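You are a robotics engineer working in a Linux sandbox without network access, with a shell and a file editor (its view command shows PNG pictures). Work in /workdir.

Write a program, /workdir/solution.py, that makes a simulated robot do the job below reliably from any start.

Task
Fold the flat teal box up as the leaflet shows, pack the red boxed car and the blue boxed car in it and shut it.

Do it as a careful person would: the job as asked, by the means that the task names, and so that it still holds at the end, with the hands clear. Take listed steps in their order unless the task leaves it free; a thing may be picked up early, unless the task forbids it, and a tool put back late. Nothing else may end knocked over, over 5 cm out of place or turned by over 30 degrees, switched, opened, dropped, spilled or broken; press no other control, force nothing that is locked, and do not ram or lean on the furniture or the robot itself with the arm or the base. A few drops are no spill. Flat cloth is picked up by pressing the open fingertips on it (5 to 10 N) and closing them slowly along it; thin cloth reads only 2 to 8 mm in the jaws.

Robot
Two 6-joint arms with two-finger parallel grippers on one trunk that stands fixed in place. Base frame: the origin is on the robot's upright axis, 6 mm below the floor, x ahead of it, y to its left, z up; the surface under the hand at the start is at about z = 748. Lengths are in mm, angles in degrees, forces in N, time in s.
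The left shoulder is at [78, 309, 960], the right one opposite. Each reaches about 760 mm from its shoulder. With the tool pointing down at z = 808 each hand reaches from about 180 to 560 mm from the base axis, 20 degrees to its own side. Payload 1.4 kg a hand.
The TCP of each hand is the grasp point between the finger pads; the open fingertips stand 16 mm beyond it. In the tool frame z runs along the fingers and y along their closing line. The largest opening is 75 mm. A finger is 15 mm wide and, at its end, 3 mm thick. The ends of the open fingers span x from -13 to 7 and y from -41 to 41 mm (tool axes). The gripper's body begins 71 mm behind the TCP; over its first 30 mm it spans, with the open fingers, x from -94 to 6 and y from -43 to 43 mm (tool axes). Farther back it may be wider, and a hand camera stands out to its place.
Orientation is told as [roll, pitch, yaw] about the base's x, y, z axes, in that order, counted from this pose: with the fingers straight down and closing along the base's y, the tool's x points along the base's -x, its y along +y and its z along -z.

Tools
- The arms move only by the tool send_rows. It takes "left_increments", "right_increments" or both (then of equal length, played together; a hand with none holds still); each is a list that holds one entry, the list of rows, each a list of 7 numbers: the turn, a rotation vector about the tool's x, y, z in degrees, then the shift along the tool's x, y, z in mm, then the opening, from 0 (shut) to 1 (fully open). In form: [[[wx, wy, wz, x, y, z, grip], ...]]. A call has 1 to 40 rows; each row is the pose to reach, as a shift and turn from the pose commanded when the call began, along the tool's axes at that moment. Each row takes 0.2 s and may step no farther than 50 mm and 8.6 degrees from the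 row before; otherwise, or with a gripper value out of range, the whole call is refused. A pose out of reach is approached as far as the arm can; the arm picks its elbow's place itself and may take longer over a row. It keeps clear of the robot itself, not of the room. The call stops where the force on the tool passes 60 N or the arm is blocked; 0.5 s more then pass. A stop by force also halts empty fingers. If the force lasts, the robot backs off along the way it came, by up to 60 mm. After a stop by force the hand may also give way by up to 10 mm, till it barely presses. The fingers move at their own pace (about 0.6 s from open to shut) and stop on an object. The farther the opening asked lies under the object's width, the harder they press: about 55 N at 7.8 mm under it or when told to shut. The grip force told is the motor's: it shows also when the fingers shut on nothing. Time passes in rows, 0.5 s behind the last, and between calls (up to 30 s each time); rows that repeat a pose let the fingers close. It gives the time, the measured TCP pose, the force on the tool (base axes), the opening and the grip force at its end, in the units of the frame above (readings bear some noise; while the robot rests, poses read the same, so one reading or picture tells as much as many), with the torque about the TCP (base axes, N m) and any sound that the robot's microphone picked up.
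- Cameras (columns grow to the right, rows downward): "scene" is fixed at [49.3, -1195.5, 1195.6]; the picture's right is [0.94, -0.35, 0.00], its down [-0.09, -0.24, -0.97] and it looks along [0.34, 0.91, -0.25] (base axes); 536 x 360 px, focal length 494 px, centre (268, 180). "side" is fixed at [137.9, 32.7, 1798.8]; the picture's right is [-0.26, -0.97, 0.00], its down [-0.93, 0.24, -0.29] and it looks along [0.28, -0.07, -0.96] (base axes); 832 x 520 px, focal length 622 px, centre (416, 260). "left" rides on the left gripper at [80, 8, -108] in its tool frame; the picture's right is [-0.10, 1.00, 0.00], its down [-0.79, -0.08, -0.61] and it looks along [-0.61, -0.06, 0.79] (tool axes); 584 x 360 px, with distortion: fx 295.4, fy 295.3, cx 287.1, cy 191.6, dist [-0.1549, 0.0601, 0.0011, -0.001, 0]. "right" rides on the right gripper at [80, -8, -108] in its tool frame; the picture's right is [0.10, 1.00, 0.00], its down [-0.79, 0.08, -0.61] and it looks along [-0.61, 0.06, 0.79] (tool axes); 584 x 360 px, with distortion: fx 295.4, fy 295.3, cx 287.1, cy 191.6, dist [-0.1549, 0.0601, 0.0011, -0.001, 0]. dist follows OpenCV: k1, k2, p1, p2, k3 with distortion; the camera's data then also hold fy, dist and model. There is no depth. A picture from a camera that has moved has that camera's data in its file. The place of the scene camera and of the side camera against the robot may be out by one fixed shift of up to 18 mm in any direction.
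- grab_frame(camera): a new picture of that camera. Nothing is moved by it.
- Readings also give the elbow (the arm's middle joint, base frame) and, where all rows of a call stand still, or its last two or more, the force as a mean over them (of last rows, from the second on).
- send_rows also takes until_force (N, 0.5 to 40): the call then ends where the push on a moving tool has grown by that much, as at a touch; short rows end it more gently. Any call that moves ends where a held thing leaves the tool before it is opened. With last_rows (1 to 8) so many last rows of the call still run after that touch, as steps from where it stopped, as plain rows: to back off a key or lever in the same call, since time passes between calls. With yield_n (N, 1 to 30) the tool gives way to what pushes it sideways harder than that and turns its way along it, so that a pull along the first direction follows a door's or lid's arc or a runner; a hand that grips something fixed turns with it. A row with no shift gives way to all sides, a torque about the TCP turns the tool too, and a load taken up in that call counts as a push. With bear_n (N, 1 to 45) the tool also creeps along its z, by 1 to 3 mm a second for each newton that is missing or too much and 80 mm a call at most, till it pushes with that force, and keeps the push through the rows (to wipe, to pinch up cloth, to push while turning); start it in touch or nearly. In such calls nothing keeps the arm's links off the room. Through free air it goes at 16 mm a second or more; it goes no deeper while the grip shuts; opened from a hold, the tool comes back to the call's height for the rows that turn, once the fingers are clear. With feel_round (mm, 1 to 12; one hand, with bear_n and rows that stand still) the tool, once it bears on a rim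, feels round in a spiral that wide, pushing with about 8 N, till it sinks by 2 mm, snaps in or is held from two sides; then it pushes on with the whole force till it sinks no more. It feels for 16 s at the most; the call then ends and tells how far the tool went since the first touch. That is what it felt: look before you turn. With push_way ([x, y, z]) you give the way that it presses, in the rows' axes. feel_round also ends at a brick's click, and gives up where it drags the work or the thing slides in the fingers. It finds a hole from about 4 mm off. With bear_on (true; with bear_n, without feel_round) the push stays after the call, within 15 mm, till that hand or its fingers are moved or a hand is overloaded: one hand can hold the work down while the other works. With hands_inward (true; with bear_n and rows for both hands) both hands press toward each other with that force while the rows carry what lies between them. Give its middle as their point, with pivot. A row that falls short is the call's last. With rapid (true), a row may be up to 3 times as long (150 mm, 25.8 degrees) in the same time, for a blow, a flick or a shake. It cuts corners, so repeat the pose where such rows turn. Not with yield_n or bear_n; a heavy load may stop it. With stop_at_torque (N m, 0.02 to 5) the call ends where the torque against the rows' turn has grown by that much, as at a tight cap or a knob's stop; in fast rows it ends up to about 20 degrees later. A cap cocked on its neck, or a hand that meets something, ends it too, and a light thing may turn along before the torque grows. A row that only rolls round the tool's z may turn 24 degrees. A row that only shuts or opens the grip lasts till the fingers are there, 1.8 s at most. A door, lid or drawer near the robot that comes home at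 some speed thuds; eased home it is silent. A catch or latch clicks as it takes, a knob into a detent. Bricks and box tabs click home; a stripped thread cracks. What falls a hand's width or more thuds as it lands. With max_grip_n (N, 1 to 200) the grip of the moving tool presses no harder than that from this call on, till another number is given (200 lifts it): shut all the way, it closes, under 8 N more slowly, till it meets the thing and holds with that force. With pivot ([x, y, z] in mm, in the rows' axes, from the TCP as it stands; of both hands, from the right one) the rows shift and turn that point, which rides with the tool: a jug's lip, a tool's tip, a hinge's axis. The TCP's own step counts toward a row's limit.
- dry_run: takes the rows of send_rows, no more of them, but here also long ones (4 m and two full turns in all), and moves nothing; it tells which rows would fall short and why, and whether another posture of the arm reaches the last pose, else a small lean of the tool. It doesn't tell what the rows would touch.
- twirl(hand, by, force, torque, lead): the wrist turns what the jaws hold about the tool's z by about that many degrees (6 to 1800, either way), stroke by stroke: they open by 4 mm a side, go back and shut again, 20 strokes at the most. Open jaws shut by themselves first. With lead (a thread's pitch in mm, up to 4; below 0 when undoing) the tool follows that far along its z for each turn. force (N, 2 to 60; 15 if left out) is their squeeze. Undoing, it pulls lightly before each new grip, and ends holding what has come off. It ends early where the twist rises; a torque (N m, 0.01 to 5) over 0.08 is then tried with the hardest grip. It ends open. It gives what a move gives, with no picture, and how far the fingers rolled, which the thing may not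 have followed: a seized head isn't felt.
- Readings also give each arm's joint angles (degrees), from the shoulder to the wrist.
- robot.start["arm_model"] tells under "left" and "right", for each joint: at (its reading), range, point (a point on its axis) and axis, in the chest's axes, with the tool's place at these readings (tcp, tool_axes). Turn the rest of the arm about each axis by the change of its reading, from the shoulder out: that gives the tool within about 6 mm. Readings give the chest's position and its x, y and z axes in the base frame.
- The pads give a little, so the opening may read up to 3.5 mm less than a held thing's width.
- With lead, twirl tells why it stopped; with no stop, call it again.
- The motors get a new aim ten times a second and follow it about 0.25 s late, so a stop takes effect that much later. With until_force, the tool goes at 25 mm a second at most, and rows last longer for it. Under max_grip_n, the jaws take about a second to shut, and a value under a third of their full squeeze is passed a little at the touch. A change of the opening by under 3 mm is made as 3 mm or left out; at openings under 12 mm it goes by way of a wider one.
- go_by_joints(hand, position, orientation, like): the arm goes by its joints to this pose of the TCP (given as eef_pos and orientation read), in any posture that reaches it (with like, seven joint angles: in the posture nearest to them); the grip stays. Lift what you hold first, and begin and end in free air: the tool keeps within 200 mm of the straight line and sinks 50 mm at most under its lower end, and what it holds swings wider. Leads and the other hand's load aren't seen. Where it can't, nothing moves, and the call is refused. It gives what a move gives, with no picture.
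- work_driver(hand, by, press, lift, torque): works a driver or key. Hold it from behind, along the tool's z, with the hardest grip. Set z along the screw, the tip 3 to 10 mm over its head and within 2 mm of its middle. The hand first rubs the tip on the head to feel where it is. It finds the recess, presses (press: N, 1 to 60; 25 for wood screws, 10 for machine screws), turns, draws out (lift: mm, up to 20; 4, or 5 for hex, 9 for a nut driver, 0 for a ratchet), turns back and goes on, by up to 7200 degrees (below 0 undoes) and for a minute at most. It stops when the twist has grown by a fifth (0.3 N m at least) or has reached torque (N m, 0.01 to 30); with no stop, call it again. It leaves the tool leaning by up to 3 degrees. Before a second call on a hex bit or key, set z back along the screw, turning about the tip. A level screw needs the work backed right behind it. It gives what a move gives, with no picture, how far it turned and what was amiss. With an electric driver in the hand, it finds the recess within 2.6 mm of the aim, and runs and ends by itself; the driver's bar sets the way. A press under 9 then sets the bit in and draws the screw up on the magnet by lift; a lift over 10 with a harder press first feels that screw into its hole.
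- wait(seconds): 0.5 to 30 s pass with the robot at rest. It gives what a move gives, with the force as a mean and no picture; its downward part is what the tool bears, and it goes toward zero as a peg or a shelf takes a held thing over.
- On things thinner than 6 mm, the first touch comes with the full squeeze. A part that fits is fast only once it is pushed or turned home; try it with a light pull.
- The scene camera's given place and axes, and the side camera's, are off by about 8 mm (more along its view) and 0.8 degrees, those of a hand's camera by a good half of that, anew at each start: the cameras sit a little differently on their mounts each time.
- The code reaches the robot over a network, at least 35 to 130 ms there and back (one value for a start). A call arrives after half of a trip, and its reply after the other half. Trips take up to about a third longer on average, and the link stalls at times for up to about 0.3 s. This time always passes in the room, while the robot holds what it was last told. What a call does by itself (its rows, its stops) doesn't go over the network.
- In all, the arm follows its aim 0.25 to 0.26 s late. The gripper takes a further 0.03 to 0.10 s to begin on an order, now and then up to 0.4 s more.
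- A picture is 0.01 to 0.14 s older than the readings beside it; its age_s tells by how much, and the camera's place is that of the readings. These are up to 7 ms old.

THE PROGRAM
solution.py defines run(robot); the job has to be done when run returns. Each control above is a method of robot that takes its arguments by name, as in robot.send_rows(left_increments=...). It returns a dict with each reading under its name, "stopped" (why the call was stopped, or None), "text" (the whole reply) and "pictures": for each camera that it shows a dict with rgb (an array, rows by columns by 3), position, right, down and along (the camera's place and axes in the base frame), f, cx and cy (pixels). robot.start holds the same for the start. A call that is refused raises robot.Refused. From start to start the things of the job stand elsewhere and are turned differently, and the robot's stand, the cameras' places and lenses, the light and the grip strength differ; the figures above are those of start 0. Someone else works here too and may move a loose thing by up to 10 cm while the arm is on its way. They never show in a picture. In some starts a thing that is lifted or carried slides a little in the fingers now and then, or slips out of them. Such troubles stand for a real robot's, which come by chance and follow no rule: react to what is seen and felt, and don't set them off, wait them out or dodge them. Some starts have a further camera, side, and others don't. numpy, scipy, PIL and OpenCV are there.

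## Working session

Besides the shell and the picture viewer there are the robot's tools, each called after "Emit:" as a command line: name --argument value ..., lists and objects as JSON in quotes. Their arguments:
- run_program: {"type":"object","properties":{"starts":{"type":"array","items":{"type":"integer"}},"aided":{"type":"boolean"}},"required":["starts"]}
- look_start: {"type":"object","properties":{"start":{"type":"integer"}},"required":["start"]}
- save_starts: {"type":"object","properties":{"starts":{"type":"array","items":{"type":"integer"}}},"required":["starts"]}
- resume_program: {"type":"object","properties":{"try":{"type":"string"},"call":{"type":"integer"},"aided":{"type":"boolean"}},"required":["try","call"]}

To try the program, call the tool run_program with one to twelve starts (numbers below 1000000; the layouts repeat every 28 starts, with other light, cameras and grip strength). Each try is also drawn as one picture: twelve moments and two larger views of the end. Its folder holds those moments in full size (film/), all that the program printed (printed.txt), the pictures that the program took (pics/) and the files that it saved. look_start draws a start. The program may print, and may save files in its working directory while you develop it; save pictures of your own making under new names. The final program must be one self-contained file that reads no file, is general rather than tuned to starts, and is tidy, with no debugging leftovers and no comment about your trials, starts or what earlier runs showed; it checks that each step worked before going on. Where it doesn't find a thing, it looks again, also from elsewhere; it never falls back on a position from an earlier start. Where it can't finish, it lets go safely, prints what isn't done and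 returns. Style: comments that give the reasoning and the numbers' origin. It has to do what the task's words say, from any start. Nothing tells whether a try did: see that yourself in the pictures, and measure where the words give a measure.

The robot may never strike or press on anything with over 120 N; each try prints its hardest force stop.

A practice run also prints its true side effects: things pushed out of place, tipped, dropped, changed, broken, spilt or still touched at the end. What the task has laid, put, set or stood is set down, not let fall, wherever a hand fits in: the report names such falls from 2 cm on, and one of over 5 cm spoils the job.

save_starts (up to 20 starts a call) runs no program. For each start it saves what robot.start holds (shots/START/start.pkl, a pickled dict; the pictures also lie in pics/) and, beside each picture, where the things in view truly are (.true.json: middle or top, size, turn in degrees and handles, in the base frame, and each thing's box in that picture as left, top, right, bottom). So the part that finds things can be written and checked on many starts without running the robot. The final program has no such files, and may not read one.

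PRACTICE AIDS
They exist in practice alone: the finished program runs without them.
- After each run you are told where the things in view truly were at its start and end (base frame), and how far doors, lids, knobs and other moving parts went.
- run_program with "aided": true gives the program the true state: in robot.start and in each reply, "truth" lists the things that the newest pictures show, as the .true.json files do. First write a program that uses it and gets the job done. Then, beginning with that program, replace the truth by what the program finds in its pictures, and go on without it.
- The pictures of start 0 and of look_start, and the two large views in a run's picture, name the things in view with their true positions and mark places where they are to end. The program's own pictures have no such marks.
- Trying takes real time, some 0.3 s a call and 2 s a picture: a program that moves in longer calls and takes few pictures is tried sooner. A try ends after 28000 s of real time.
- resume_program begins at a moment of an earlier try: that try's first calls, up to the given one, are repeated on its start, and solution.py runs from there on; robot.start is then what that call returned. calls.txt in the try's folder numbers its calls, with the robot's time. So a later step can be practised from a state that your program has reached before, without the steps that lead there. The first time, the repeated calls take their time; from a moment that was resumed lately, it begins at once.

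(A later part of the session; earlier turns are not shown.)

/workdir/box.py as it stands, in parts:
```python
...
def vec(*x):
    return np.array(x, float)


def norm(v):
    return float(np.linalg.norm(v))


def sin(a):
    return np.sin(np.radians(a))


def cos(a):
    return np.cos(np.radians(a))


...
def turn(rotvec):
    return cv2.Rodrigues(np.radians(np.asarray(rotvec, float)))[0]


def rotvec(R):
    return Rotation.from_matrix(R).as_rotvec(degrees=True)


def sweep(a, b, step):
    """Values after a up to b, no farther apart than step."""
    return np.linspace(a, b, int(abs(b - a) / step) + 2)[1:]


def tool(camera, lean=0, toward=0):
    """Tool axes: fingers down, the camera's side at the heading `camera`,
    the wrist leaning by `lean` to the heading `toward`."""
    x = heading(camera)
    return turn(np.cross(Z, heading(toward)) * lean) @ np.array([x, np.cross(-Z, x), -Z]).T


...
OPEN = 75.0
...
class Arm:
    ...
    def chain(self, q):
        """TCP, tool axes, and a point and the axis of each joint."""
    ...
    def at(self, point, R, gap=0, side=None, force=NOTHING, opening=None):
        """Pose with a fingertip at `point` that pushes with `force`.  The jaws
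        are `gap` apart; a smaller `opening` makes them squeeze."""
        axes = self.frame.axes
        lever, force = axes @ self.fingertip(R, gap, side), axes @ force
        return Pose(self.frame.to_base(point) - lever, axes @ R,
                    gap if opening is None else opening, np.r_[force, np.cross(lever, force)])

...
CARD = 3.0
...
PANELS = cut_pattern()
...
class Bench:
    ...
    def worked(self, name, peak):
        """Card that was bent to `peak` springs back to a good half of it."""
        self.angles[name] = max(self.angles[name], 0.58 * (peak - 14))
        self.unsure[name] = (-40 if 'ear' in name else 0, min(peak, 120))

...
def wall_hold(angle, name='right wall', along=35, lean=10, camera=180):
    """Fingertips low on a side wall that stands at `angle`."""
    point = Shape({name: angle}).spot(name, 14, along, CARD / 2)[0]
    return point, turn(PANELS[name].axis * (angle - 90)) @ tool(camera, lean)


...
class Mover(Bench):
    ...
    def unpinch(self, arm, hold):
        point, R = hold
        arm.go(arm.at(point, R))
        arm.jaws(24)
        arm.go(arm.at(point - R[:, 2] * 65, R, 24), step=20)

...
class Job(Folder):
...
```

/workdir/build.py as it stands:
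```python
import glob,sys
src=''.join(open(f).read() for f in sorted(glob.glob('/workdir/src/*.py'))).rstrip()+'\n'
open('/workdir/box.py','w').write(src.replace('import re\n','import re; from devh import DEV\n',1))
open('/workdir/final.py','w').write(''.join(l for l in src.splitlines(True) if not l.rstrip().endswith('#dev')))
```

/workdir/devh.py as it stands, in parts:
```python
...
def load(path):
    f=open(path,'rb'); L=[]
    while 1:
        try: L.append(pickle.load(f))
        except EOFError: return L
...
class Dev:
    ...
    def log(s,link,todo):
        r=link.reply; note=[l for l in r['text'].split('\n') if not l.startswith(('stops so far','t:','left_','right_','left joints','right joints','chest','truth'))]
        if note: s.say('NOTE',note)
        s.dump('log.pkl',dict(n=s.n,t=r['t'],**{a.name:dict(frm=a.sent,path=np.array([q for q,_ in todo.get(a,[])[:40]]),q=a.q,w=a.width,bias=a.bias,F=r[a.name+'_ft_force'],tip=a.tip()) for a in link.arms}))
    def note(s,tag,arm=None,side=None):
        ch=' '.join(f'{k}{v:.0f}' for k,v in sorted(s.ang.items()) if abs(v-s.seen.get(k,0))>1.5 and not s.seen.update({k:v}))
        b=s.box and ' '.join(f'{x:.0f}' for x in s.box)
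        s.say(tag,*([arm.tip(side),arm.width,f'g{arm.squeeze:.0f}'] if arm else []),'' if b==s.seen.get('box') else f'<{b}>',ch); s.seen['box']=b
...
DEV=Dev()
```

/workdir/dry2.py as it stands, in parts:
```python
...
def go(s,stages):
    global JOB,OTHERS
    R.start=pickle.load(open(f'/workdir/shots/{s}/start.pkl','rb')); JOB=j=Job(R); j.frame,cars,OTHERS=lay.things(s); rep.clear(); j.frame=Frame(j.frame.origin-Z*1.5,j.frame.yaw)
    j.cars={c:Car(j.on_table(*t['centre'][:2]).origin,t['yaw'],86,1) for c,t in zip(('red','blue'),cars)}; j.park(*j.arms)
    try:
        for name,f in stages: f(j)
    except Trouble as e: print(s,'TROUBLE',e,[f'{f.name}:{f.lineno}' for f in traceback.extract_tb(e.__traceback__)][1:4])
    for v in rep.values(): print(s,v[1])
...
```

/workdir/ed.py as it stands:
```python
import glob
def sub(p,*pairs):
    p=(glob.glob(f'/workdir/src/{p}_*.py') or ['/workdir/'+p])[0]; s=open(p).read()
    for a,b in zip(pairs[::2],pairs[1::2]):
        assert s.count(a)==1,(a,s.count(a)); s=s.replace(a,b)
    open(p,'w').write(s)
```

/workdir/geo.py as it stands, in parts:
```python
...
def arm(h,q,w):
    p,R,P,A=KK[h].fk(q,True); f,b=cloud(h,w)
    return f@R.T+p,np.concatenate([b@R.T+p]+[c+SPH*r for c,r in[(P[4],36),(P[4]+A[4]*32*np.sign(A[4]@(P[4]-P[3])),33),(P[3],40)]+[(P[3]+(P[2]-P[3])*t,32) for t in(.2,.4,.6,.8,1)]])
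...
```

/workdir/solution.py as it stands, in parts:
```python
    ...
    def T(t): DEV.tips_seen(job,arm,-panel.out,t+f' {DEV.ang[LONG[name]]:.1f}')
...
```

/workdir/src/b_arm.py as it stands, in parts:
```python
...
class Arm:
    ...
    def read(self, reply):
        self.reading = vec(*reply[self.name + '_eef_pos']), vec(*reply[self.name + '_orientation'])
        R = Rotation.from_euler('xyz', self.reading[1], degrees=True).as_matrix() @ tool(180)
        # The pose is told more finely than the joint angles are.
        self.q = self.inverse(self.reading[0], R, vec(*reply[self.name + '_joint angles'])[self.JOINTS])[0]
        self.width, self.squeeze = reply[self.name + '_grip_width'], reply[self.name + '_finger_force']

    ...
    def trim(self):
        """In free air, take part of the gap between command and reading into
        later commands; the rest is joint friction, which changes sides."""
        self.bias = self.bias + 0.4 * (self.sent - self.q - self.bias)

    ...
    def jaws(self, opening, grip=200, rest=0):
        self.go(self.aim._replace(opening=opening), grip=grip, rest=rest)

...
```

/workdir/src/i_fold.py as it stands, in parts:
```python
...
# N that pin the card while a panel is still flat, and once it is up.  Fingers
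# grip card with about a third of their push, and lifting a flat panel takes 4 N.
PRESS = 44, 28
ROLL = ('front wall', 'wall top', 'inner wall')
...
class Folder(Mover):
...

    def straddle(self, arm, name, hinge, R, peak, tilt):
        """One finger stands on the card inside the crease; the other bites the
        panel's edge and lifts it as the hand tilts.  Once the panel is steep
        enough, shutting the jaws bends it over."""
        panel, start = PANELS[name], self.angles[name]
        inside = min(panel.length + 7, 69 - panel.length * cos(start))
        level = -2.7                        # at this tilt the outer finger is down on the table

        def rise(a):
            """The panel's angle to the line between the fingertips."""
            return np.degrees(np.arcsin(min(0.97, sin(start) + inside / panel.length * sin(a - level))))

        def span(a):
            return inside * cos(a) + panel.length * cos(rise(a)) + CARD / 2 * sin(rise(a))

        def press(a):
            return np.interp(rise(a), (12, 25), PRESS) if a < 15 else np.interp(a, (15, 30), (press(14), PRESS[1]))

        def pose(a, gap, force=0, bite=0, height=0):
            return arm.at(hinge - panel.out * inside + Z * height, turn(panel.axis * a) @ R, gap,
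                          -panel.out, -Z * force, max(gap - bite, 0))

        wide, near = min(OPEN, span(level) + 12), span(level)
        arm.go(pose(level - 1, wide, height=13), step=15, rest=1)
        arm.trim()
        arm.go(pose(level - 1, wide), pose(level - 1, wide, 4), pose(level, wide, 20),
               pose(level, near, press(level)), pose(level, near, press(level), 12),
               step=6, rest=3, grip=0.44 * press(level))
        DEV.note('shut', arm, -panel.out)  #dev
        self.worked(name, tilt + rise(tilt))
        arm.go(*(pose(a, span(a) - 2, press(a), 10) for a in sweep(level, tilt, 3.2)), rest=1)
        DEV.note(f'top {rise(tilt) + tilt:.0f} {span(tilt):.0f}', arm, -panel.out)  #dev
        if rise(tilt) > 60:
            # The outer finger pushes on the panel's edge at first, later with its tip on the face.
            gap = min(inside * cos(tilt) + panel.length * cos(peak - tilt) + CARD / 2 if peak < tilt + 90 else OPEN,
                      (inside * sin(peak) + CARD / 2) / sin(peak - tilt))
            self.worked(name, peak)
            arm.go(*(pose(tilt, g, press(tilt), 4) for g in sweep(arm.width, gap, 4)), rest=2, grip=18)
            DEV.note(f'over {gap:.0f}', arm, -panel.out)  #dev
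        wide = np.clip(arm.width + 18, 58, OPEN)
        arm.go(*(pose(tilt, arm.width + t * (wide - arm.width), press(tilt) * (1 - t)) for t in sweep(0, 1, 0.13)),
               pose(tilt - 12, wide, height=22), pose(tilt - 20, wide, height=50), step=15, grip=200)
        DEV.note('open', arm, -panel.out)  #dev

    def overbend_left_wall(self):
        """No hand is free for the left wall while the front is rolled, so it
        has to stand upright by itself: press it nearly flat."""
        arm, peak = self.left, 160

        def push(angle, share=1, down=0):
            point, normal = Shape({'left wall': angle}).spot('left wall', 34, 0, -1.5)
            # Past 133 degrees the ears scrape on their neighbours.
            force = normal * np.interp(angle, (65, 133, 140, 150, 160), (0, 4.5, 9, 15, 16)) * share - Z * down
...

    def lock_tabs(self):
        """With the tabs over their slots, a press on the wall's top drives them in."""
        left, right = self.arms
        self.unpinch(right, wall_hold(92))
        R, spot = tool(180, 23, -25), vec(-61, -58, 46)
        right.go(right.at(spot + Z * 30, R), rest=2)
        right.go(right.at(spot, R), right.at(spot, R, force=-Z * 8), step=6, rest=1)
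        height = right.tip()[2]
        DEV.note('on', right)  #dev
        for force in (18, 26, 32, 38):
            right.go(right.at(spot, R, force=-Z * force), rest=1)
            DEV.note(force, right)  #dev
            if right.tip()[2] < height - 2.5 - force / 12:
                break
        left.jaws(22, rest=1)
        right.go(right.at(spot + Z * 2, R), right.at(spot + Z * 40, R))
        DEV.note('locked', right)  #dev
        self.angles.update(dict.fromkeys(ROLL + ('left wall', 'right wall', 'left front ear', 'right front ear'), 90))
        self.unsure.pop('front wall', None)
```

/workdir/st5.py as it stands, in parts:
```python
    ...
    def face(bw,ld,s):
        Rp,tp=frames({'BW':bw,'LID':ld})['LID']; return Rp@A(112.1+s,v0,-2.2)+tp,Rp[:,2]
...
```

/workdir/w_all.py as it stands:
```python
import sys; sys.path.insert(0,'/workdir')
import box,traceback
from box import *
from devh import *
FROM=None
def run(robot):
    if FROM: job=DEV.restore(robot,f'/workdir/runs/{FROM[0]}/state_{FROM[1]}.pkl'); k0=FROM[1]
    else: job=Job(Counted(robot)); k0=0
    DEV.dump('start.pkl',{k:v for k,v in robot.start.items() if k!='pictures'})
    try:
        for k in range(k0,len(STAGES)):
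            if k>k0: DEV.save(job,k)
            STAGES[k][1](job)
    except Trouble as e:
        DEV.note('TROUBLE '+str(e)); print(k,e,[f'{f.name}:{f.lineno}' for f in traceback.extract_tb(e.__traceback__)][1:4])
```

Emit:
resume_program --try "054_start15" --call 58 --aided true

```text
start 15: the program crashed; ended at 164 s after 41 calls; force stops 0; side effects: car box is still touched; picture: runs/060_start15/film.png
truly, at the start (base frame, mm): flat teal box middle [441.0, 126.0, 743.0], turned -82.0 degrees; boxed car middle [302.0, 301.0, 755.0], turned -27.0 degrees; flat teal box inside top [442.0, 126.0, 744.0], turned -82.0 degrees; boxed car middle [479.0, -92.0, 755.0], turned 3.0 degrees; carburetor middle [378.0, -335.0, 754.0], turned -85.0 degrees; flat teal box left front ear middle [335.0, 210.0, 743.0], turned to -0.0 degrees (shut 90.0, open 0.0); flat teal box left side middle [427.0, 223.0, 743.0], turned to 0.0 degrees (shut 90.0, open 0.0); crank pulley middle [377.0, -255.0, 750.0], turned -85.0 degrees; flat teal box wall top middle [326.0, 110.0, 743.0], turned to -0.0 degrees (shut 90.0, open 0.0); flat teal box front wall middle [351.0, 114.0, 743.0], turned to -0.0 degrees (shut 90.0, open 0.0); flat teal box inner wall middle [302.0, 107.0, 743.0], turned to 0.0 degrees (shut 90.0, open 0.0); finned valve cover middle [488.0, -326.0, 751.0], turned -85.0 degrees; flat teal box left back ear middle [516.0, 235.0, 743.0], turned to 0.0 degrees (shut 90.0, open 0.0); intake manifold middle [486.0, -246.0, 753.0], turned -85.0 degrees; flat teal box right front ear middle [362.0, 16.0, 743.0], turned to -0.0 degrees (shut 90.0, open 0.0); flat teal box back wall middle [531.0, 138.0, 743.0], turned to -0.0 degrees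 (shut 90.0, open 0.0)
truly, at the end (base frame, mm): flat teal box middle [344.0, 8.0, 743.0], turned -88.0 degrees; boxed car middle [505.0, 205.0, 755.0], turned -1.0 degrees; flat teal box inside top [346.0, 8.0, 744.0], turned -88.0 degrees; boxed car middle [259.0, -255.0, 757.0], turned 90.0 degrees; flat teal box left side middle [341.0, 106.0, 747.0], turned to 9.6 degrees (shut 90.0, open 0.0); flat teal box left back ear middle [431.0, 108.0, 746.0], turned to 0.0 degrees (shut 90.0, open 0.0); flat teal box left front ear middle [248.0, 104.0, 747.0], turned to 0.0 degrees (shut 90.0, open 0.0); flat teal box back wall middle [435.0, 11.0, 743.0], turned to 0.0 degrees (shut 90.0, open 0.0); flat teal box front wall middle [253.0, 6.0, 743.0], turned to 0.1 degrees (shut 90.0, open 0.0); flat teal box wall top middle [228.0, 5.0, 743.0], turned to -0.0 degrees (shut 90.0, open 0.0); flat teal box inner wall middle [204.0, 5.0, 743.0], turned to -0.0 degrees (shut 90.0, open 0.0); flat teal box left lid wing middle [520.0, 101.0, 743.0], turned to 0.0 degrees (shut 90.0, open 0.0); flat teal box right side middle [347.0, -90.0, 743.0], turned to 0.1 degrees (shut 90.0, open 0.0); flat teal box lid middle [520.0, 13.0, 743.0], turned to -0.0 degrees (shut 90.0, open 0.0); flat teal box right back ear middle [437.0, -87.0, 743.0], turned to 0.0 degrees (shut 90.0, open 0.0); flat teal box right front ear middle [254.0, -92.0, 743.0], turned to 0.0 degrees (shut 90.0, open 0.0)
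truly, parts that move: flat teal box left front ear turns from 90 (shut) to 0 (open) degrees: -0 at the start, -0 to -0 on the way, 0 at the end; flat teal box left side turns from 90 (shut) to 0 (open) degrees: 0 at the start, 0 to 23.7 on the way, 9.6 at the end; flat teal box wall top turns from 90 (shut) to 0 (open) degrees: -0 at the start, -0 to -0 on the way, -0 at the end; flat teal box front wall turns from 90 (shut) to 0 (open) degrees: -0 at the start, -0 to 0.1 on the way, 0.1 at the end; flat teal box inner wall turns from 90 (shut) to 0 (open) degrees: 0 at the start, 0 to 0 on the way, -0 at the end; flat teal box left back ear turns from 90 (shut) to 0 (open) degrees: 0 at the start, 0 to 0 on the way, 0 at the end; flat teal box right front ear turns from 90 (shut) to 0 (open) degrees: -0 at the start, -0 to -0 on the way, 0 at the end; flat teal box back wall turns from 90 (shut) to 0 (open) degrees: -0 at the start, -0 to -0 on the way, 0 at the end
Traceback (most recent call last):
  File "solution.py", line 24, in run
    for a in (0,4,7,10,14,20): arm.go(pose(a,66,55,55,lat=5)); T(f'a{a}')
                               ~~~~~~^^^^^^^^^^^^^^^^^^^^^^^^
  File "/workdir/box.py", line 261, in go
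    self.link.move({self: poses}, **how)
    ~~~~~~~~~~~~~~^^^^^^^^^^^^^^^^^^^^^^
  File "/workdir/box.py", line 335, in move
    self.play(commands, rest, **how)
    ~~~~~~~~~^^^^^^^^^^^^^^^^^^^^^^^
  File "/workdir/box.py", line 373, in play
    raise Trouble(stopped)
box.Trouble: stopped in row 1 (right hand): the arm was blocked (hand on something outside); the commanded pose is now the measured one
```

```bash
cd /workdir && cat $(ls -d runs/* | tail -1)/dev.txt | sed 's/read \[[^]]*\]//'
```

```text
60 116s look l 0.98/176 [ 0.8  0.   0.7 -0.3]
64 124s 46N 0.0 0.97/134 seen [  1.9 -51.7   2.1] [   1.2 -124.3   -0.6]  F[-2.5, 3.0, 40.1] g0.0 [ -3.7 -47.1 -12.8] 70.6 g0 <346 4 743 2 0> 
66 126s bite 0.0 0.03/4 seen [-32.7 -63.6   5.5] [ -31.  -128.2    6.9]  F[-6.6, 3.6, 39.3] g12.3 [ -3.1 -51.6 -13.2] 62.6 g12 <346 3 743 2 0> 
68 127s a0 3.4 0.96/126 seen [  2.  -55.9   1.8] [   1.2 -120.1    2.1]  F[4.8, -8.9, 38.4] g14.5 [ -2.2 -53.  -12. ] 62.2 g14  RS3
70 128s a4 8.4 0.95/124 seen [  2.  -56.3   2. ] [   1.1 -119.8    6.1]  F[-0.5, -4.5, 39.1] g15.7 [ -2.7 -52.4 -12.1] 61.6 g16  RS8
72 130s a7 12.3 0.97/121 seen [  2.  -57.5   2.2] [   0.9 -119.2    9.5]  F[-1.9, -2.3, 38.0] g13.6 [ -3.3 -53.2 -12.3] 60.1 g14  RS12
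74 131s a10 0.0 0.97/113 seen [  2.1 -58.9   2.2] [   1.1 -114.    11.8]  F[-0.6, -3.5, 36.7] g0.0 [ -3.8 -54.2 -12.2] 53.9 g0  RS0
76 132s a14 0.0 0.17/38 seen [-64.8 -49.8  17.8] [ -67.7 -103.7   30.6]  F[4.8, -9.0, 38.1] g0.1 [ -4.1 -53.9 -12.1] 53.5 g0  
78 133s a20 0.0 0.33/58 seen [ -2.7 -62.8  -0.3] [  -3.9 -115.7   15.4]  F[5.4, -9.8, 37.4] g0.1 [ -6.1 -52.1 -11.9] 53.2 g0  
79 138s off <346 8 743 2 0> 
82 145s look r 1.00/146 [ 0.3  0.3 -0.4 -0. ]
86 154s 55N 0.0 1.00/91 seen [-0.2 51.1  2.3] [ -0.4 124.    0.5]  F[0.2, 0.4, 49.5] g0.0 [ -5.8  48.5 -15.2] 70.9 g0  
88 156s bite 0.1 0.58/51 seen [-0.5 51.6 -1. ] [ -0.8 120.    0.4]  F[1.6, 6.2, 48.7] g15.9 [ -5.1  46.4 -15.2] 66.4 g16  
90 157s a0 2.8 1.00/93 seen [-0.  51.5  2.1] [ -0.3 119.7   2.5]  F[-1.5, 5.1, 48.4] g17.1 [ -5.7  45.5 -15.2] 66.2 g17 <346 8 743 1 0> LS3
92 159s a4 8.5 0.98/92 seen [-0.  51.7  1.6] [ -0.2 119.6   6.2]  F[3.1, 12.4, 48.7] g16.6 [ -6.   44.9 -14.9] 66.0 g17  LS8
94 160s a7 12.7 1.00/87 seen [-0.  51.7  1.9] [ -0.3 119.    9.6]  F[-0.9, 8.1, 48.5] g16.9 [ -6.2  44.  -14.8] 65.8 g17  LS13
96 161s a10 17.0 0.87/72 seen [-2.3 52.   1.5] [ -2.5 118.4  12.7]  F[0.9, 9.6, 49.7] g16.6 [ -7.1  43.8 -14.8] 65.3 g17  LS17
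98 163s a14 23.7 0.00/0 seen [ -9.2  43.  -14.9] [ -8.9 107.2  -2.1]  F[-4.4, 0.3, 50.7] g15.3 [ -9.2  43.  -14.9] 63.5 g15  LS24
99 164s NOTE ['stopped in row 1 (right hand): the arm was blocked (hand on something outside); the commanded pose is now the measured one']
```

```bash
cd /workdir && python - <<'E'
from box import *
from devh import *
import pickle
class R: start=pickle.load(open('shots/15/start.pkl','rb'))
j=Job(R); A=dict(left=j.left,right=j.right)
def show(l,h):
    a=A[h]; c=l[h]['path'][-1]; p,Rr=a.chain(c)[:2]; p2,R2=a.chain(l[h]['q'])[:2]; return norm(p-p2),f"{l['n']} {h} dq{c-l[h]['q']} d{norm(p-p2):.0f} r{norm(rotvec(Rr.T@R2)):.0f} F{l[h]['F']}"
for l in load('runs/060_start15/log.pkl')[-8:]: print(show(l,'right')[1])
for s in (0,6,14,15):
    L=[show(l,h) for l in load(f'runs/057_start{s}/log.pkl') for h in A if len(l[h]['path'])]
    for x in sorted(L)[-2:]: print(s,x[1])
E
```

```text
85 right dq[ -0.1  16.    6.5 -16.3   2.2   0.5] d168 r7 F[0.2, 0.4, 49.5]
87 right dq[ -0.9  16.3   7.9 -10.7   5.9  -0.6] d182 r15 F[1.6, 6.2, 48.7]
89 right dq[-1.4 16.2  8.2 -8.   6.1 -1.7] d185 r18 F[-1.5, 5.1, 48.4]
91 right dq[-1.6 16.1  8.8 -4.2  8.  -2.8] d192 r22 F[3.1, 12.4, 48.7]
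93 right dq[-1.7 16.1  9.1 -1.4  9.5 -3.5] d199 r26 F[-0.9, 8.1, 48.5]
95 right dq[-1.8 16.2  9.1  1.5 11.  -4.4] d207 r29 F[0.9, 9.6, 49.7]
97 right dq[-1.6 16.3  9.1  5.  14.1 -5. ] d217 r33 F[-4.4, 0.3, 50.7]
99 right dq[-1.4 18.1  9.4 12.6 20.4 -7.7] d260 r45 F[-4.1, -3.9, 1.7]
0 78 left dq[-0.2  9.7  5.6 -1.  13.8 -1. ] d107 r20 F[-0.3, -1.9, 39.6]
0 166 right dq[ 0.   6.9  4.6  6.  15.2 -1.5] d119 r23 F[0.0, 0.7, 23.9]
6 93 right dq[-0.2  7.9  4.9  9.5  9.2 -2.8] d139 r24 F[-1.4, -2.7, 25.1]
6 94 right dq[-0.   8.1  4.7 10.8 10.7 -3.3] d144 r25 F[0.6, 0.1, 26.3]
14 93 right dq[  0.1  12.7   5.8 -12.7   3.    0.7] d135 r6 F[1.6, 2.0, 39.3]
14 94 right dq[-0.6  7.8  4.8 10.7 12.6 -4.4] d144 r25 F[0.3, 4.2, 24.8]
15 63 left dq[  0.   12.1   5.1 -10.5   0.7   0.1] d124 r7 F[-1.3, -0.3, 37.9]
15 77 left dq[  0.1  12.3   4.8 -10.5   0.7   0.2] d124 r7 F[-1.1, -0.5, 38.8]
```

```bash
cd /workdir && python - <<'E'
from ed import sub
s=open('src/i_fold.py').read()
a=s.index('    def straddle(self'); b=s.index('    def overbend_left_wall')
s=s[:a]+'''    def straddle(self, arm, name, hinge, R, peak, tilt):
        """One finger stands on the card inside the crease; the other bites the
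        panel's edge and lifts it as the hand tilts.  Once the panel is steep
        enough, shutting the jaws bends it over."""
        panel, start = PANELS[name], self.angles[name]
        inside = min(panel.length + 7, 70 - panel.length * cos(start))
        level = -2.7                        # at this tilt the outer finger is down on the table
        hard, light = np.interp(start, (6, 24), PRESS), PRESS[1]

        def rise(a):
            """The panel's angle to the line between the fingertips."""
            return np.degrees(np.arcsin(min(0.97, sin(start) + inside / panel.length * sin(a - level))))

        def span(a):
            return inside * cos(a) + panel.length * cos(rise(a)) + CARD / 2 * sin(rise(a))

        def pose(a, gap, force=0, bite=0, shove=0, height=0):
            return arm.at(hinge - panel.out * inside + Z * height, turn(panel.axis * a) @ R, gap,
                          -panel.out, -(Z + panel.out * shove) * force, max(gap - bite, 0))

        wide, near = min(OPEN, span(level) + 12), span(level)
        arm.go(pose(level - 1, wide, height=13), step=15, rest=1)
        arm.trim()
        arm.go(pose(level - 1, wide), pose(level - 1, wide, 4), pose(level, wide, hard),
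               pose(level, near, hard, 13), step=6, rest=4, grip=0.44 * hard)
        DEV.note('shut', arm, -panel.out)  #dev
        self.worked(name, tilt + rise(tilt))
        # A shove lets the table's friction take over part of the bite from the inner finger.
        arm.go(pose(level, near, hard, 13, 0.1), *(pose(a, span(a) - 1, hard, 12, 0.1) for a in sweep(level, 15, 3.2)))
        DEV.note('broken', arm, -panel.out)  #dev
        arm.go(*(pose(a, span(a) - 2, np.interp(a, (15, 25), (hard, light)), 10, np.interp(rise(a), (20, 40), (0.08, 0)))
                 for a in sweep(15, tilt, 3.2)), rest=1, grip=0.46 * light)
        DEV.note(f'top {rise(tilt) + tilt:.0f} {span(tilt):.0f}', arm, -panel.out)  #dev
        if rise(tilt) > 60:
            # The outer finger pushes on the panel's edge at first, later with its tip on the face.
            gap = min(inside * cos(tilt) + panel.length * cos(peak - tilt) + CARD / 2 if peak < tilt + 90 else OPEN,
                      (inside * sin(peak) + CARD / 2) / sin(peak - tilt))
            self.worked(name, peak)
            arm.go(*(pose(tilt, g, light, 4) for g in sweep(arm.width, gap, 4)), rest=2, grip=18)
            DEV.note(f'over {gap:.0f}', arm, -panel.out)  #dev
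        wide = np.clip(arm.width + 18, 58, OPEN)
        arm.go(*(pose(tilt, arm.width + t * (wide - arm.width), light * (1 - t)) for t in sweep(0, 1, 0.13)),
               pose(tilt - 12, wide, height=22), pose(tilt - 20, wide, height=50), step=15, grip=200)
        DEV.note('open', arm, -panel.out)  #dev

'''+s[b:]
a=s.index('    def lock_tabs(self')
s=s[:a]+'''    def lock_tabs(self):
        """With the tabs over their slots, a press on the wall's top drives them
        in.  The sloping backs of the fingers lie across it, so they can't miss."""
        left, right = self.arms
        self.unpinch(right, wall_hold(92))
        R, spot, way = tool(180, 30, -20), vec(-77, -55, 43), U * 0.1 - Z
        right.go(right.at(spot + (20, -10, 30), R), right.at(spot + Z * 16, R), rest=2)
        right.go(right.at(spot, R), right.at(spot, R, force=way * 6), step=6, rest=1)
        DEV.note('on', right)  #dev
        for force in (14, 22, 30, 38):
            right.go(right.at(spot, R, force=way * force), rest=1)
            DEV.note(force, right)  #dev
        left.jaws(22, rest=1)
        DEV.note('let go', right)  #dev
        right.go(right.at(spot + Z * 2, R), right.at(spot + Z * 16, R), right.at(spot + (25, -10, 45), R))
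        DEV.note('locked', right)  #dev
        self.angles.update(dict.fromkeys(ROLL + ('left wall', 'right wall', 'left front ear', 'right front ear'), 90))
        self.unsure.pop('front wall', None)


'''
open('src/i_fold.py','w').write(s)
sub('i',"PRESS = 44, 28","PRESS = 48, 29","lifting a flat panel takes 4 N","lifting a flat panel takes 5 N")
E
python build.py && python dry2.py | grep -v shut; sed "s/FROM=None/FROM=('057_start15',1)/" w_all.py > solution.py; grep SAVED runs/057_start*/dev.txt
```

```text
6 fold_front:1600 roll_inner_wall:1424 l 15/16 tip[-30.  25.  49.] hands-5
6 fold_front:1600 roll_inner_wall:1427 l 4/8 tip[-47.  25.  50.] hands-4
6 fold_front:1600 roll_inner_wall:1433 l 1/2 tip[-56.  25.  23.] hands-7
6 fold_front:1600 roll_inner_wall:1438 l 0/2 tip[-56.  25.  22.] hands-6
6 fold_front:1600 roll_inner_wall:1440 l 0/12 tip[-59.  25.  21.] hands-7
6 fold_front:1601 lock_tabs:1454 r 4/5 tip[-77. -55.  59.] hands-3
6 fold_front:1601 lock_tabs:1455 r 0/6 tip[-77. -55.  54.] hands-1
6 fold_front:1601 lock_tabs:1462 r 16/19 tip[-77. -55.  59.] hands-3
rows,calls,pictures [1930, 262, 42] time 543.2
runs/057_start0/dev.txt:19 25s SAVED 1
runs/057_start0/dev.txt:72 149s SAVED 2
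runs/057_start0/dev.txt:107 234s SAVED 3
runs/057_start0/dev.txt:170 352s SAVED 4
runs/057_start14/dev.txt:19 26s SAVED 1
runs/057_start14/dev.txt:87 200s SAVED 2
runs/057_start14/dev.txt:131 322s SAVED 3
runs/057_start14/dev.txt:194 442s SAVED 4
runs/057_start15/dev.txt:19 25s SAVED 1
runs/057_start6/dev.txt:19 26s SAVED 1
runs/057_start6/dev.txt:79 166s SAVED 2
runs/057_start6/dev.txt:114 255s SAVED 3
runs/057_start6/dev.txt:178 376s SAVED 4
```

```bash
cd /workdir && ls && wc -l src/*.py && cat src/a_geom.py src/b_arm.py
```

```text
__pycache__
avg.npy
avg.py
box.py
build.py
cal1.py
cal2.py
cal3.py
cal4.py
core.py
devh.py
dry.py
dry2.py
ed.py
final.py
geo.py
lay.py
ld.py
lg.py
lg2.py
lib0.py
m2.py
mont.py
pics
plan1.py
rect.py
runs
s2.py
s3.py
shots
solution.py
src
srch.py
st2.py
st3.py
st4.py
st5.py
st6.py
start0
steps.py
t1.py
t10.py
t11.py
t12.py
t13.py
t2.py
t3.py
t4.py
t5.py
t6.py
t7.py
t8.py
t9.py
tab.py
tips.py
v
vis0.py
vt.py
w_all.py
  102 src/a_geom.py
  298 src/b_arm.py
  143 src/c_model.py
  175 src/d_view.py
   76 src/e_calib.py
   66 src/f_cars.py
  141 src/g_bench.py
  206 src/h_move.py
  260 src/i_fold.py
  166 src/j_lid.py
 1633 total
"""Fold a flat roll-end mailer box, pack two boxed toy cars in it and shut it.

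Units are mm, degrees, N and s.  The box frame has its origin on the table
under the middle of the box's floor, u toward the lid, v to the left, z up.

The arms are soft and their readings are degrees off, so the program
  * calibrates both arms against the flat blank with the hand cameras,
  * follows the box and the angle of each crease with a model of its panels,
  * pushes by adding to each command the joint deflection that the push needs.
"""
import re
from collections import namedtuple
from itertools import product

import cv2
import numpy as np
from scipy.ndimage import map_coordinates
from scipy.optimize import least_squares
from scipy.spatial.transform import Rotation


class Trouble(Exception):
    """A step did not come out as it should."""


class Moved(Trouble):
    """A thing is no longer where it was last seen."""


class Slipped(Trouble):
    """A carried thing has left the fingers."""


# ---------------------------------------------------------------- geometry

U, V, Z = np.eye(3)
NOTHING = np.zeros(3)


def vec(*x):
    return np.array(x, float)


def norm(v):
    return float(np.linalg.norm(v))


def sin(a):
    return np.sin(np.radians(a))


def cos(a):
    return np.cos(np.radians(a))


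def atan(y, x):
    return np.degrees(np.arctan2(y, x))


def wrap(a, period=360):
    return (a + period / 2) % period - period / 2


def heading(a):
    """Level unit vector at the angle a from the first axis."""
    return vec(cos(a), sin(a), 0)


def turn(rotvec):
    return cv2.Rodrigues(np.radians(np.asarray(rotvec, float)))[0]


def rotvec(R):
    return Rotation.from_matrix(R).as_rotvec(degrees=True)


def sweep(a, b, step):
    """Values after a up to b, no farther apart than step."""
    return np.linspace(a, b, int(abs(b - a) / step) + 2)[1:]


def tool(camera, lean=0, toward=0):
    """Tool axes: fingers down, the camera's side at the heading `camera`,
    the wrist leaning by `lean` to the heading `toward`."""
    x = heading(camera)
    return turn(np.cross(Z, heading(toward)) * lean) @ np.array([x, np.cross(-Z, x), -Z]).T


class Frame(namedtuple('Frame', 'origin yaw')):
    """A level frame on the table."""

    @property
    def axes(self):
        return turn(Z * self.yaw)

    def to_base(self, p):
        return self.origin + np.asarray(p, float) @ self.axes.T

    def from_base(self, p):
        return (p - self.origin) @ self.axes


# -------------------------------------------------------------------- arms

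Pose = namedtuple('Pose', 'p R opening wrench')
OPEN = 75.0
TIP = 16.0                                  # fingertips beyond the TCP
STIFFNESS = vec(80, 80, 80, 10, 10, 10)     # N m/rad: deflection against force read
# Balls that cover a hand: x, z (tool frame) and radius.
HAND_BALLS = ((-20, -25, 45), (-44, -65, 62), (-44, -130, 42), (-44, -180, 45), (85, -120, 28), (35, -140, 25))
SHELF_EDGE = vec(168, 893)                  # x and z of the robot's own shelf under its shoulders
MID_POSTURE = vec(25, 40, 95, 45, 90, 0)
# Spread of an arm's errors: joint zeros (degrees), joint scales (degrees per
# radian), sag (degrees per N m), and the camera's mount (mm, degrees).
ERROR_SPREAD = vec(1.5, 1.5, 1.5, 4, 2, 4, .5, 1, .5, .5, .5, .2,
                   .001, .08, .1, .4, .6, .1, 4, 4, 4, .4, .4, .4)


class Arm:
    """Kinematics, calibration and commanded state of one arm."""

    JOINTS = [0, 1, 3, 4, 5, 6]             # the third reading is a fixed joint

    def __init__(self, link, name):
        self.link, self.name = link, name
        self.sign = 1 if name == 'left' else -1
        start = link.reply
        model, chest = start['arm_model'][name], vec(*start['chest position'])
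        self.zero, self.range, points, axes = (
            np.array(model[k], float)[self.JOINTS] for k in ('at', 'range', 'point', 'axis'))
        self.points = points + chest
        self.axes = axes / np.linalg.norm(axes, axis=1, keepdims=True)
        self.tcp = vec(*model['tcp']) + chest
        self.tool_axes = Rotation.from_matrix(np.array(model['tool_axes']).T).as_matrix()
        self.mid_load = self.own_weight(MID_POSTURE)
        self.errors = np.zeros(len(ERROR_SPREAD))
        self.frame = Frame(NOTHING, 0.0)    # the box frame as this arm sees it
        self.q = self.zero
        self.read(start)
        self.bias = np.zeros(6)
        self.rebase(min(OPEN, self.width))

    # Kinematics

    def chain(self, q):
        """TCP, tool axes, and a point and the axis of each joint."""
        R, t, points, axes = np.eye(3), NOTHING, [], []
        for point, axis, angle in zip(self.points, self.axes, q - self.zero):
            points.append(R @ point + t)
            axes.append(R @ axis)
            R = R @ turn(axis * angle)
            t = points[-1] - R @ point
        return R @ self.tcp + t, R @ self.tool_axes, np.array(points), np.array(axes)

    def jacobian(self, q):
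        p, _, points, axes = self.chain(q)
        return np.vstack([np.cross(axes, p - points).T, axes.T])

    def inverse(self, p, R, q=None):
        """Joint angles for a tool pose, and how far they miss it."""
        if q is None:
            swing = atan(*(p - self.points[0])[1::-1])
            roll = self.sign * wrap(atan(R[1, 0], R[0, 0]) - swing - 180)
            q = vec(-self.sign * swing, 35, 90, 50, 90, roll)
        scale = vec(1, 1, 1, 200, 200, 200)  # a radian counts as 200 mm
        for _ in range(60):
            p_now, R_now = self.chain(q)[:2]
            miss = scale * np.r_[p - p_now, np.radians(rotvec(R @ R_now.T))]
            if norm(miss) < 0.03:
                break
            J = scale[:, None] * self.jacobian(q)
            step = np.degrees(np.linalg.solve(J.T @ J + 25 * np.eye(6), J.T @ miss))
            q = q + step * min(1, 20 / abs(step).max())
        return q, norm(miss)

    def margin(self, q):
        return np.minimum(q - self.range[:, 0], self.range[:, 1] - q).min()

    # Calibration: true joint angles = readings + zero, scale and sag errors

    def own_weight(self, q):
        """Joint torques from rough link masses; only their trend matters."""
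        p, R, at, axes = self.chain(q)
        centres = np.array([(at[1] + at[2]) / 2, (at[2] + at[3]) / 2, (at[3] + at[4]) / 2,
                            at[4], p + R @ vec(-40, 0, -85)])
        kg = vec(1, 1, .4, .4, .8)
        moments = [kg[max(j - 1, 0):] @ (centres[max(j - 1, 0):] - at[j]) for j in range(6)]
        return np.sum(axes * np.cross(moments, -9.81e-3 * Z), axis=1)

    def error_terms(self, q):
        return np.array([np.ones(6), np.radians(q - MID_POSTURE), self.own_weight(q) - self.mid_load])

    def offset(self, q):
        return (self.errors[:18].reshape(3, 6) * self.error_terms(q)).sum(0)

    def pose(self):
        """Where the tool truly is."""
        return self.chain(self.q + self.offset(self.q))[:2]

    def mount(self, errors=None):
        """The camera's place and axes in the tool frame."""
        errors = self.errors if errors is None else errors
        axes = turn(Z * (90 + 5.59 * self.sign)) @ turn(U * -37.76)
        return vec(80, 8 * self.sign, -108) + errors[18:21], axes @ turn(errors[21:])

    def joints_for(self, pose, q=None):
        """Readings at which the tool truly has this pose, and the command
        that also makes it push with the pose's wrench."""
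        true, miss = self.inverse(pose.p, pose.R, None if q is None else q + self.offset(q))
        q = true - self.offset(true - self.offset(true))
        command = q + self.bias + np.degrees(self.jacobian(q).T @ pose.wrench / 1000 / STIFFNESS)
        if miss > 1 or self.margin(command) < 1:
            raise Trouble(f'the {self.name} hand cannot reach {pose.p.round()}')
        return q, command

    # State

    def read(self, reply):
        self.reading = vec(*reply[self.name + '_eef_pos']), vec(*reply[self.name + '_orientation'])
        R = Rotation.from_euler('xyz', self.reading[1], degrees=True).as_matrix() @ tool(180)
        # The pose is told more finely than the joint angles are.
        self.q = self.inverse(self.reading[0], R, vec(*reply[self.name + '_joint angles'])[self.JOINTS])[0]
        self.width, self.squeeze = reply[self.name + '_grip_width'], reply[self.name + '_finger_force']

    def rebase(self, opening):
        """The robot now commands the measured pose."""
        self.sent = self.q
        self.aim = Pose(*self.pose(), opening, np.zeros(6))

    def recalibrate(self, errors):
        self.errors = errors
        q = self.sent - self.bias
        self.aim = Pose(*self.chain(q + self.offset(q))[:2], self.aim.opening, np.zeros(6))

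    def trim(self):
        """In free air, take part of the gap between command and reading into
        later commands; the rest is joint friction, which changes sides."""
        self.bias = self.bias + 0.4 * (self.sent - self.q - self.bias)

    # Poses and moves in the box frame

    @staticmethod
    def fingertip(R, gap, side):
        """From the TCP to the point between the fingertips, or to the tip of
        the finger that lies toward `side`."""
        return R @ vec(0, 0 if side is None else np.sign(R[:, 1] @ side) * (gap / 2 + 1), TIP)

    def at(self, point, R, gap=0, side=None, force=NOTHING, opening=None):
        """Pose with a fingertip at `point` that pushes with `force`.  The jaws
        are `gap` apart; a smaller `opening` makes them squeeze."""
        axes = self.frame.axes
        lever, force = axes @ self.fingertip(R, gap, side), axes @ force
        return Pose(self.frame.to_base(point) - lever, axes @ R,
                    gap if opening is None else opening, np.r_[force, np.cross(lever, force)])

    def tip(self, side=None):
        p, R = self.pose()
        return self.frame.from_base(p) + self.fingertip(self.frame.axes.T @ R, self.width, side)

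    def go(self, *poses, **how):
        self.link.move({self: poses}, **how)

    def travel(self, pose, rest=1):
        self.link.travel({self: pose}, rest)

    def jaws(self, opening, grip=200, rest=0):
        self.go(self.aim._replace(opening=opening), grip=grip, rest=rest)

    def settle(self, point, R, force, limit, gap=0, side=None):
        """While the tip lags behind the point, push harder toward it, up to
        `limit` N.  Returns the force that it took."""
        for _ in range(3):
            lag = point - self.tip(side)
            if norm(lag) < 2:
                break
            force = force + lag * min(0.25, 2.5 / norm(lag))
            force *= min(1, limit / norm(force))
            self.go(self.at(point, R, gap, side, force), rest=1)
        return force

    def can_reach(self, *poses, elbow=5):
        """With room to spare in the joints, the elbow bent, and the hand clear of the shelf."""
        def fine(q):
            p, R = self.chain(q)[:2]
            return self.margin(q) > 5 and q[2] > elbow and all(
                norm(np.maximum((p + R @ vec(x, 0, z))[::2] - SHELF_EDGE, 0)) > radius + 8
                for x, z, radius in HAND_BALLS)

        try:
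            return all(fine(q) for pose in poses for q in self.joints_for(pose))
        except Trouble:
            return False


class Link:
    """Turns poses into rows, and keeps track of what the robot was told."""

    def __init__(self, robot):
        self.robot, self.reply = robot, robot.start
        self.arms = Arm(self, 'left'), Arm(self, 'right')

    def call(self, control, **arguments):
        try:
            self.reply = getattr(self.robot, control)(**arguments)
        except self.robot.Refused as refusal:
            raise Trouble(f'{control} was refused: {refusal}') from None
        for arm in self.arms:
            arm.read(self.reply)

    def wait(self, seconds):
        self.call('wait', seconds=seconds)

    def picture(self, arm):
        return self.robot.grab_frame(camera=arm.name)['pictures'][arm.name]

    def move(self, ways, step=30, swing=7, rest=0, **how):
        """Straight lines through the poses of each arm, in step with each
        other.  A row spans `step` mm, `swing` degrees and 2.5 N at most."""
        paths = {arm: [arm.aim] for arm in ways}
        for k in range(max(map(len, ways.values()))):
            legs = {arm: (paths[arm][-1], way[min(k, len(way) - 1)]) for arm, way in ways.items()}
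            rows = max(max(norm(b.p - a.p) / step, norm(rotvec(a.R.T @ b.R)) / swing,
                           norm((b.wrench - a.wrench)[:3]) / 2.5, 1) for a, b in legs.values())
            for arm, (a, b) in legs.items():
                paths[arm] += [Pose(a.p + t * (b.p - a.p), a.R @ turn(t * rotvec(a.R.T @ b.R)),
                                    a.opening + t * (b.opening - a.opening),
                                    a.wrench + t * (b.wrench - a.wrench))
                               for t in np.linspace(0, 1, int(np.ceil(rows - 1e-6)) + 1)[1:]]
        commands = {}
        for arm, path in paths.items():
            q, commands[arm] = arm.q, []
            for pose in path[1:]:
                q, command = arm.joints_for(pose, q)
                commands[arm].append((command, pose.opening))
        self.play(commands, rest, **how)
        for arm, path in paths.items():
            arm.aim = path[-1]

    def travel(self, goals, rest=1, **how):
        """A long move through free air.  It is straight in the joints, so the
        wrist never has to roll through its stop."""
        self.play({arm: [(arm.joints_for(pose)[1], pose.opening)] for arm, pose in goals.items()}, rest, **how)
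        for arm, pose in goals.items():
            arm.aim = pose

    @staticmethod
    def spaced(commands):
        """The joint commands, with more between those too far apart for a row."""
        rows = {arm: [(arm.sent, None)] for arm in commands}
        for step in zip(*commands.values()):
            rates = [arm.jacobian(q) @ (end - rows[arm][-1][0]) for arm, (end, _) in zip(rows, step)
                     for q in np.linspace(rows[arm][-1][0], end, 3)]
            count = 1 + int(max(max(norm(np.radians(r[:3])) / 33, norm(r[3:]) / 7.3) for r in rates))
            for arm, (end, opening) in zip(rows, step):
                rows[arm] += [(q, opening) for q in np.linspace(rows[arm][-1][0], end, count + 1)[1:]]
        return {arm: rows[arm][1:] for arm in rows}

    def play(self, commands, rest=0, grip=None, loaded=False):
        """Send joint commands as rows, 40 to a call."""
        todo = self.spaced({arm: rows + rows[-1:] * rest for arm, rows in commands.items()})
        options = {} if grip is None else {'max_grip_n': grip}
        while any(todo.values()):
            self.call('send_rows', **options, **{
                arm.name + '_increments': [self.increments(arm, rows[:40])] for arm, rows in todo.items()})
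            DEV.log(self, todo)  #dev
            stopped, text = self.reply['stopped'], self.reply['text']
            if 'commanded pose is now the measured' in text:
                row = re.search(r'row (\d+)', stopped)
                for arm, rows in todo.items():
                    todo[arm] = rows[min(int(row[1]) if row else 1, len(rows)) - 1:]
                    arm.rebase(todo[arm][0][1])
                if 'held thing left' not in stopped:
                    raise Trouble(stopped)
                if loaded:
                    raise Slipped(stopped)
                todo = self.spaced(todo)    # card that folds away between the jaws ends a call too
                continue
            for arm, rows in todo.items():
                arm.sent, todo[arm] = rows[:40][-1][0], rows[40:]
            if 'hand out of reach' in text:
                for arm in todo:
                    self.resync(arm)
                raise Trouble(re.search(r'\w+ hand out of reach.*', text)[0])

    @staticmethod
    def increments(arm, rows):
        p0, R0 = arm.chain(arm.sent)[:2]
        poses = [(arm.chain(q), np.clip(opening / OPEN, 0, 1)) for q, opening in rows]
        return [np.r_[rotvec(R0.T @ R), R0.T @ (p - p0), grip].tolist() for (p, R, _, _), grip in poses]

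    def resync(self, arm):
        """Rows are relative, so one that falls short leaves the commanded pose
        unknown.  An absolute move to where the hand is makes it known again."""
        q = arm.q
        self.call('go_by_joints', hand=arm.name, position=arm.reading[0].tolist(),
                  orientation=arm.reading[1].tolist(), like=list(self.reply[arm.name + '_joint angles']))
        arm.rebase(arm.aim.opening)
        arm.sent = q
```

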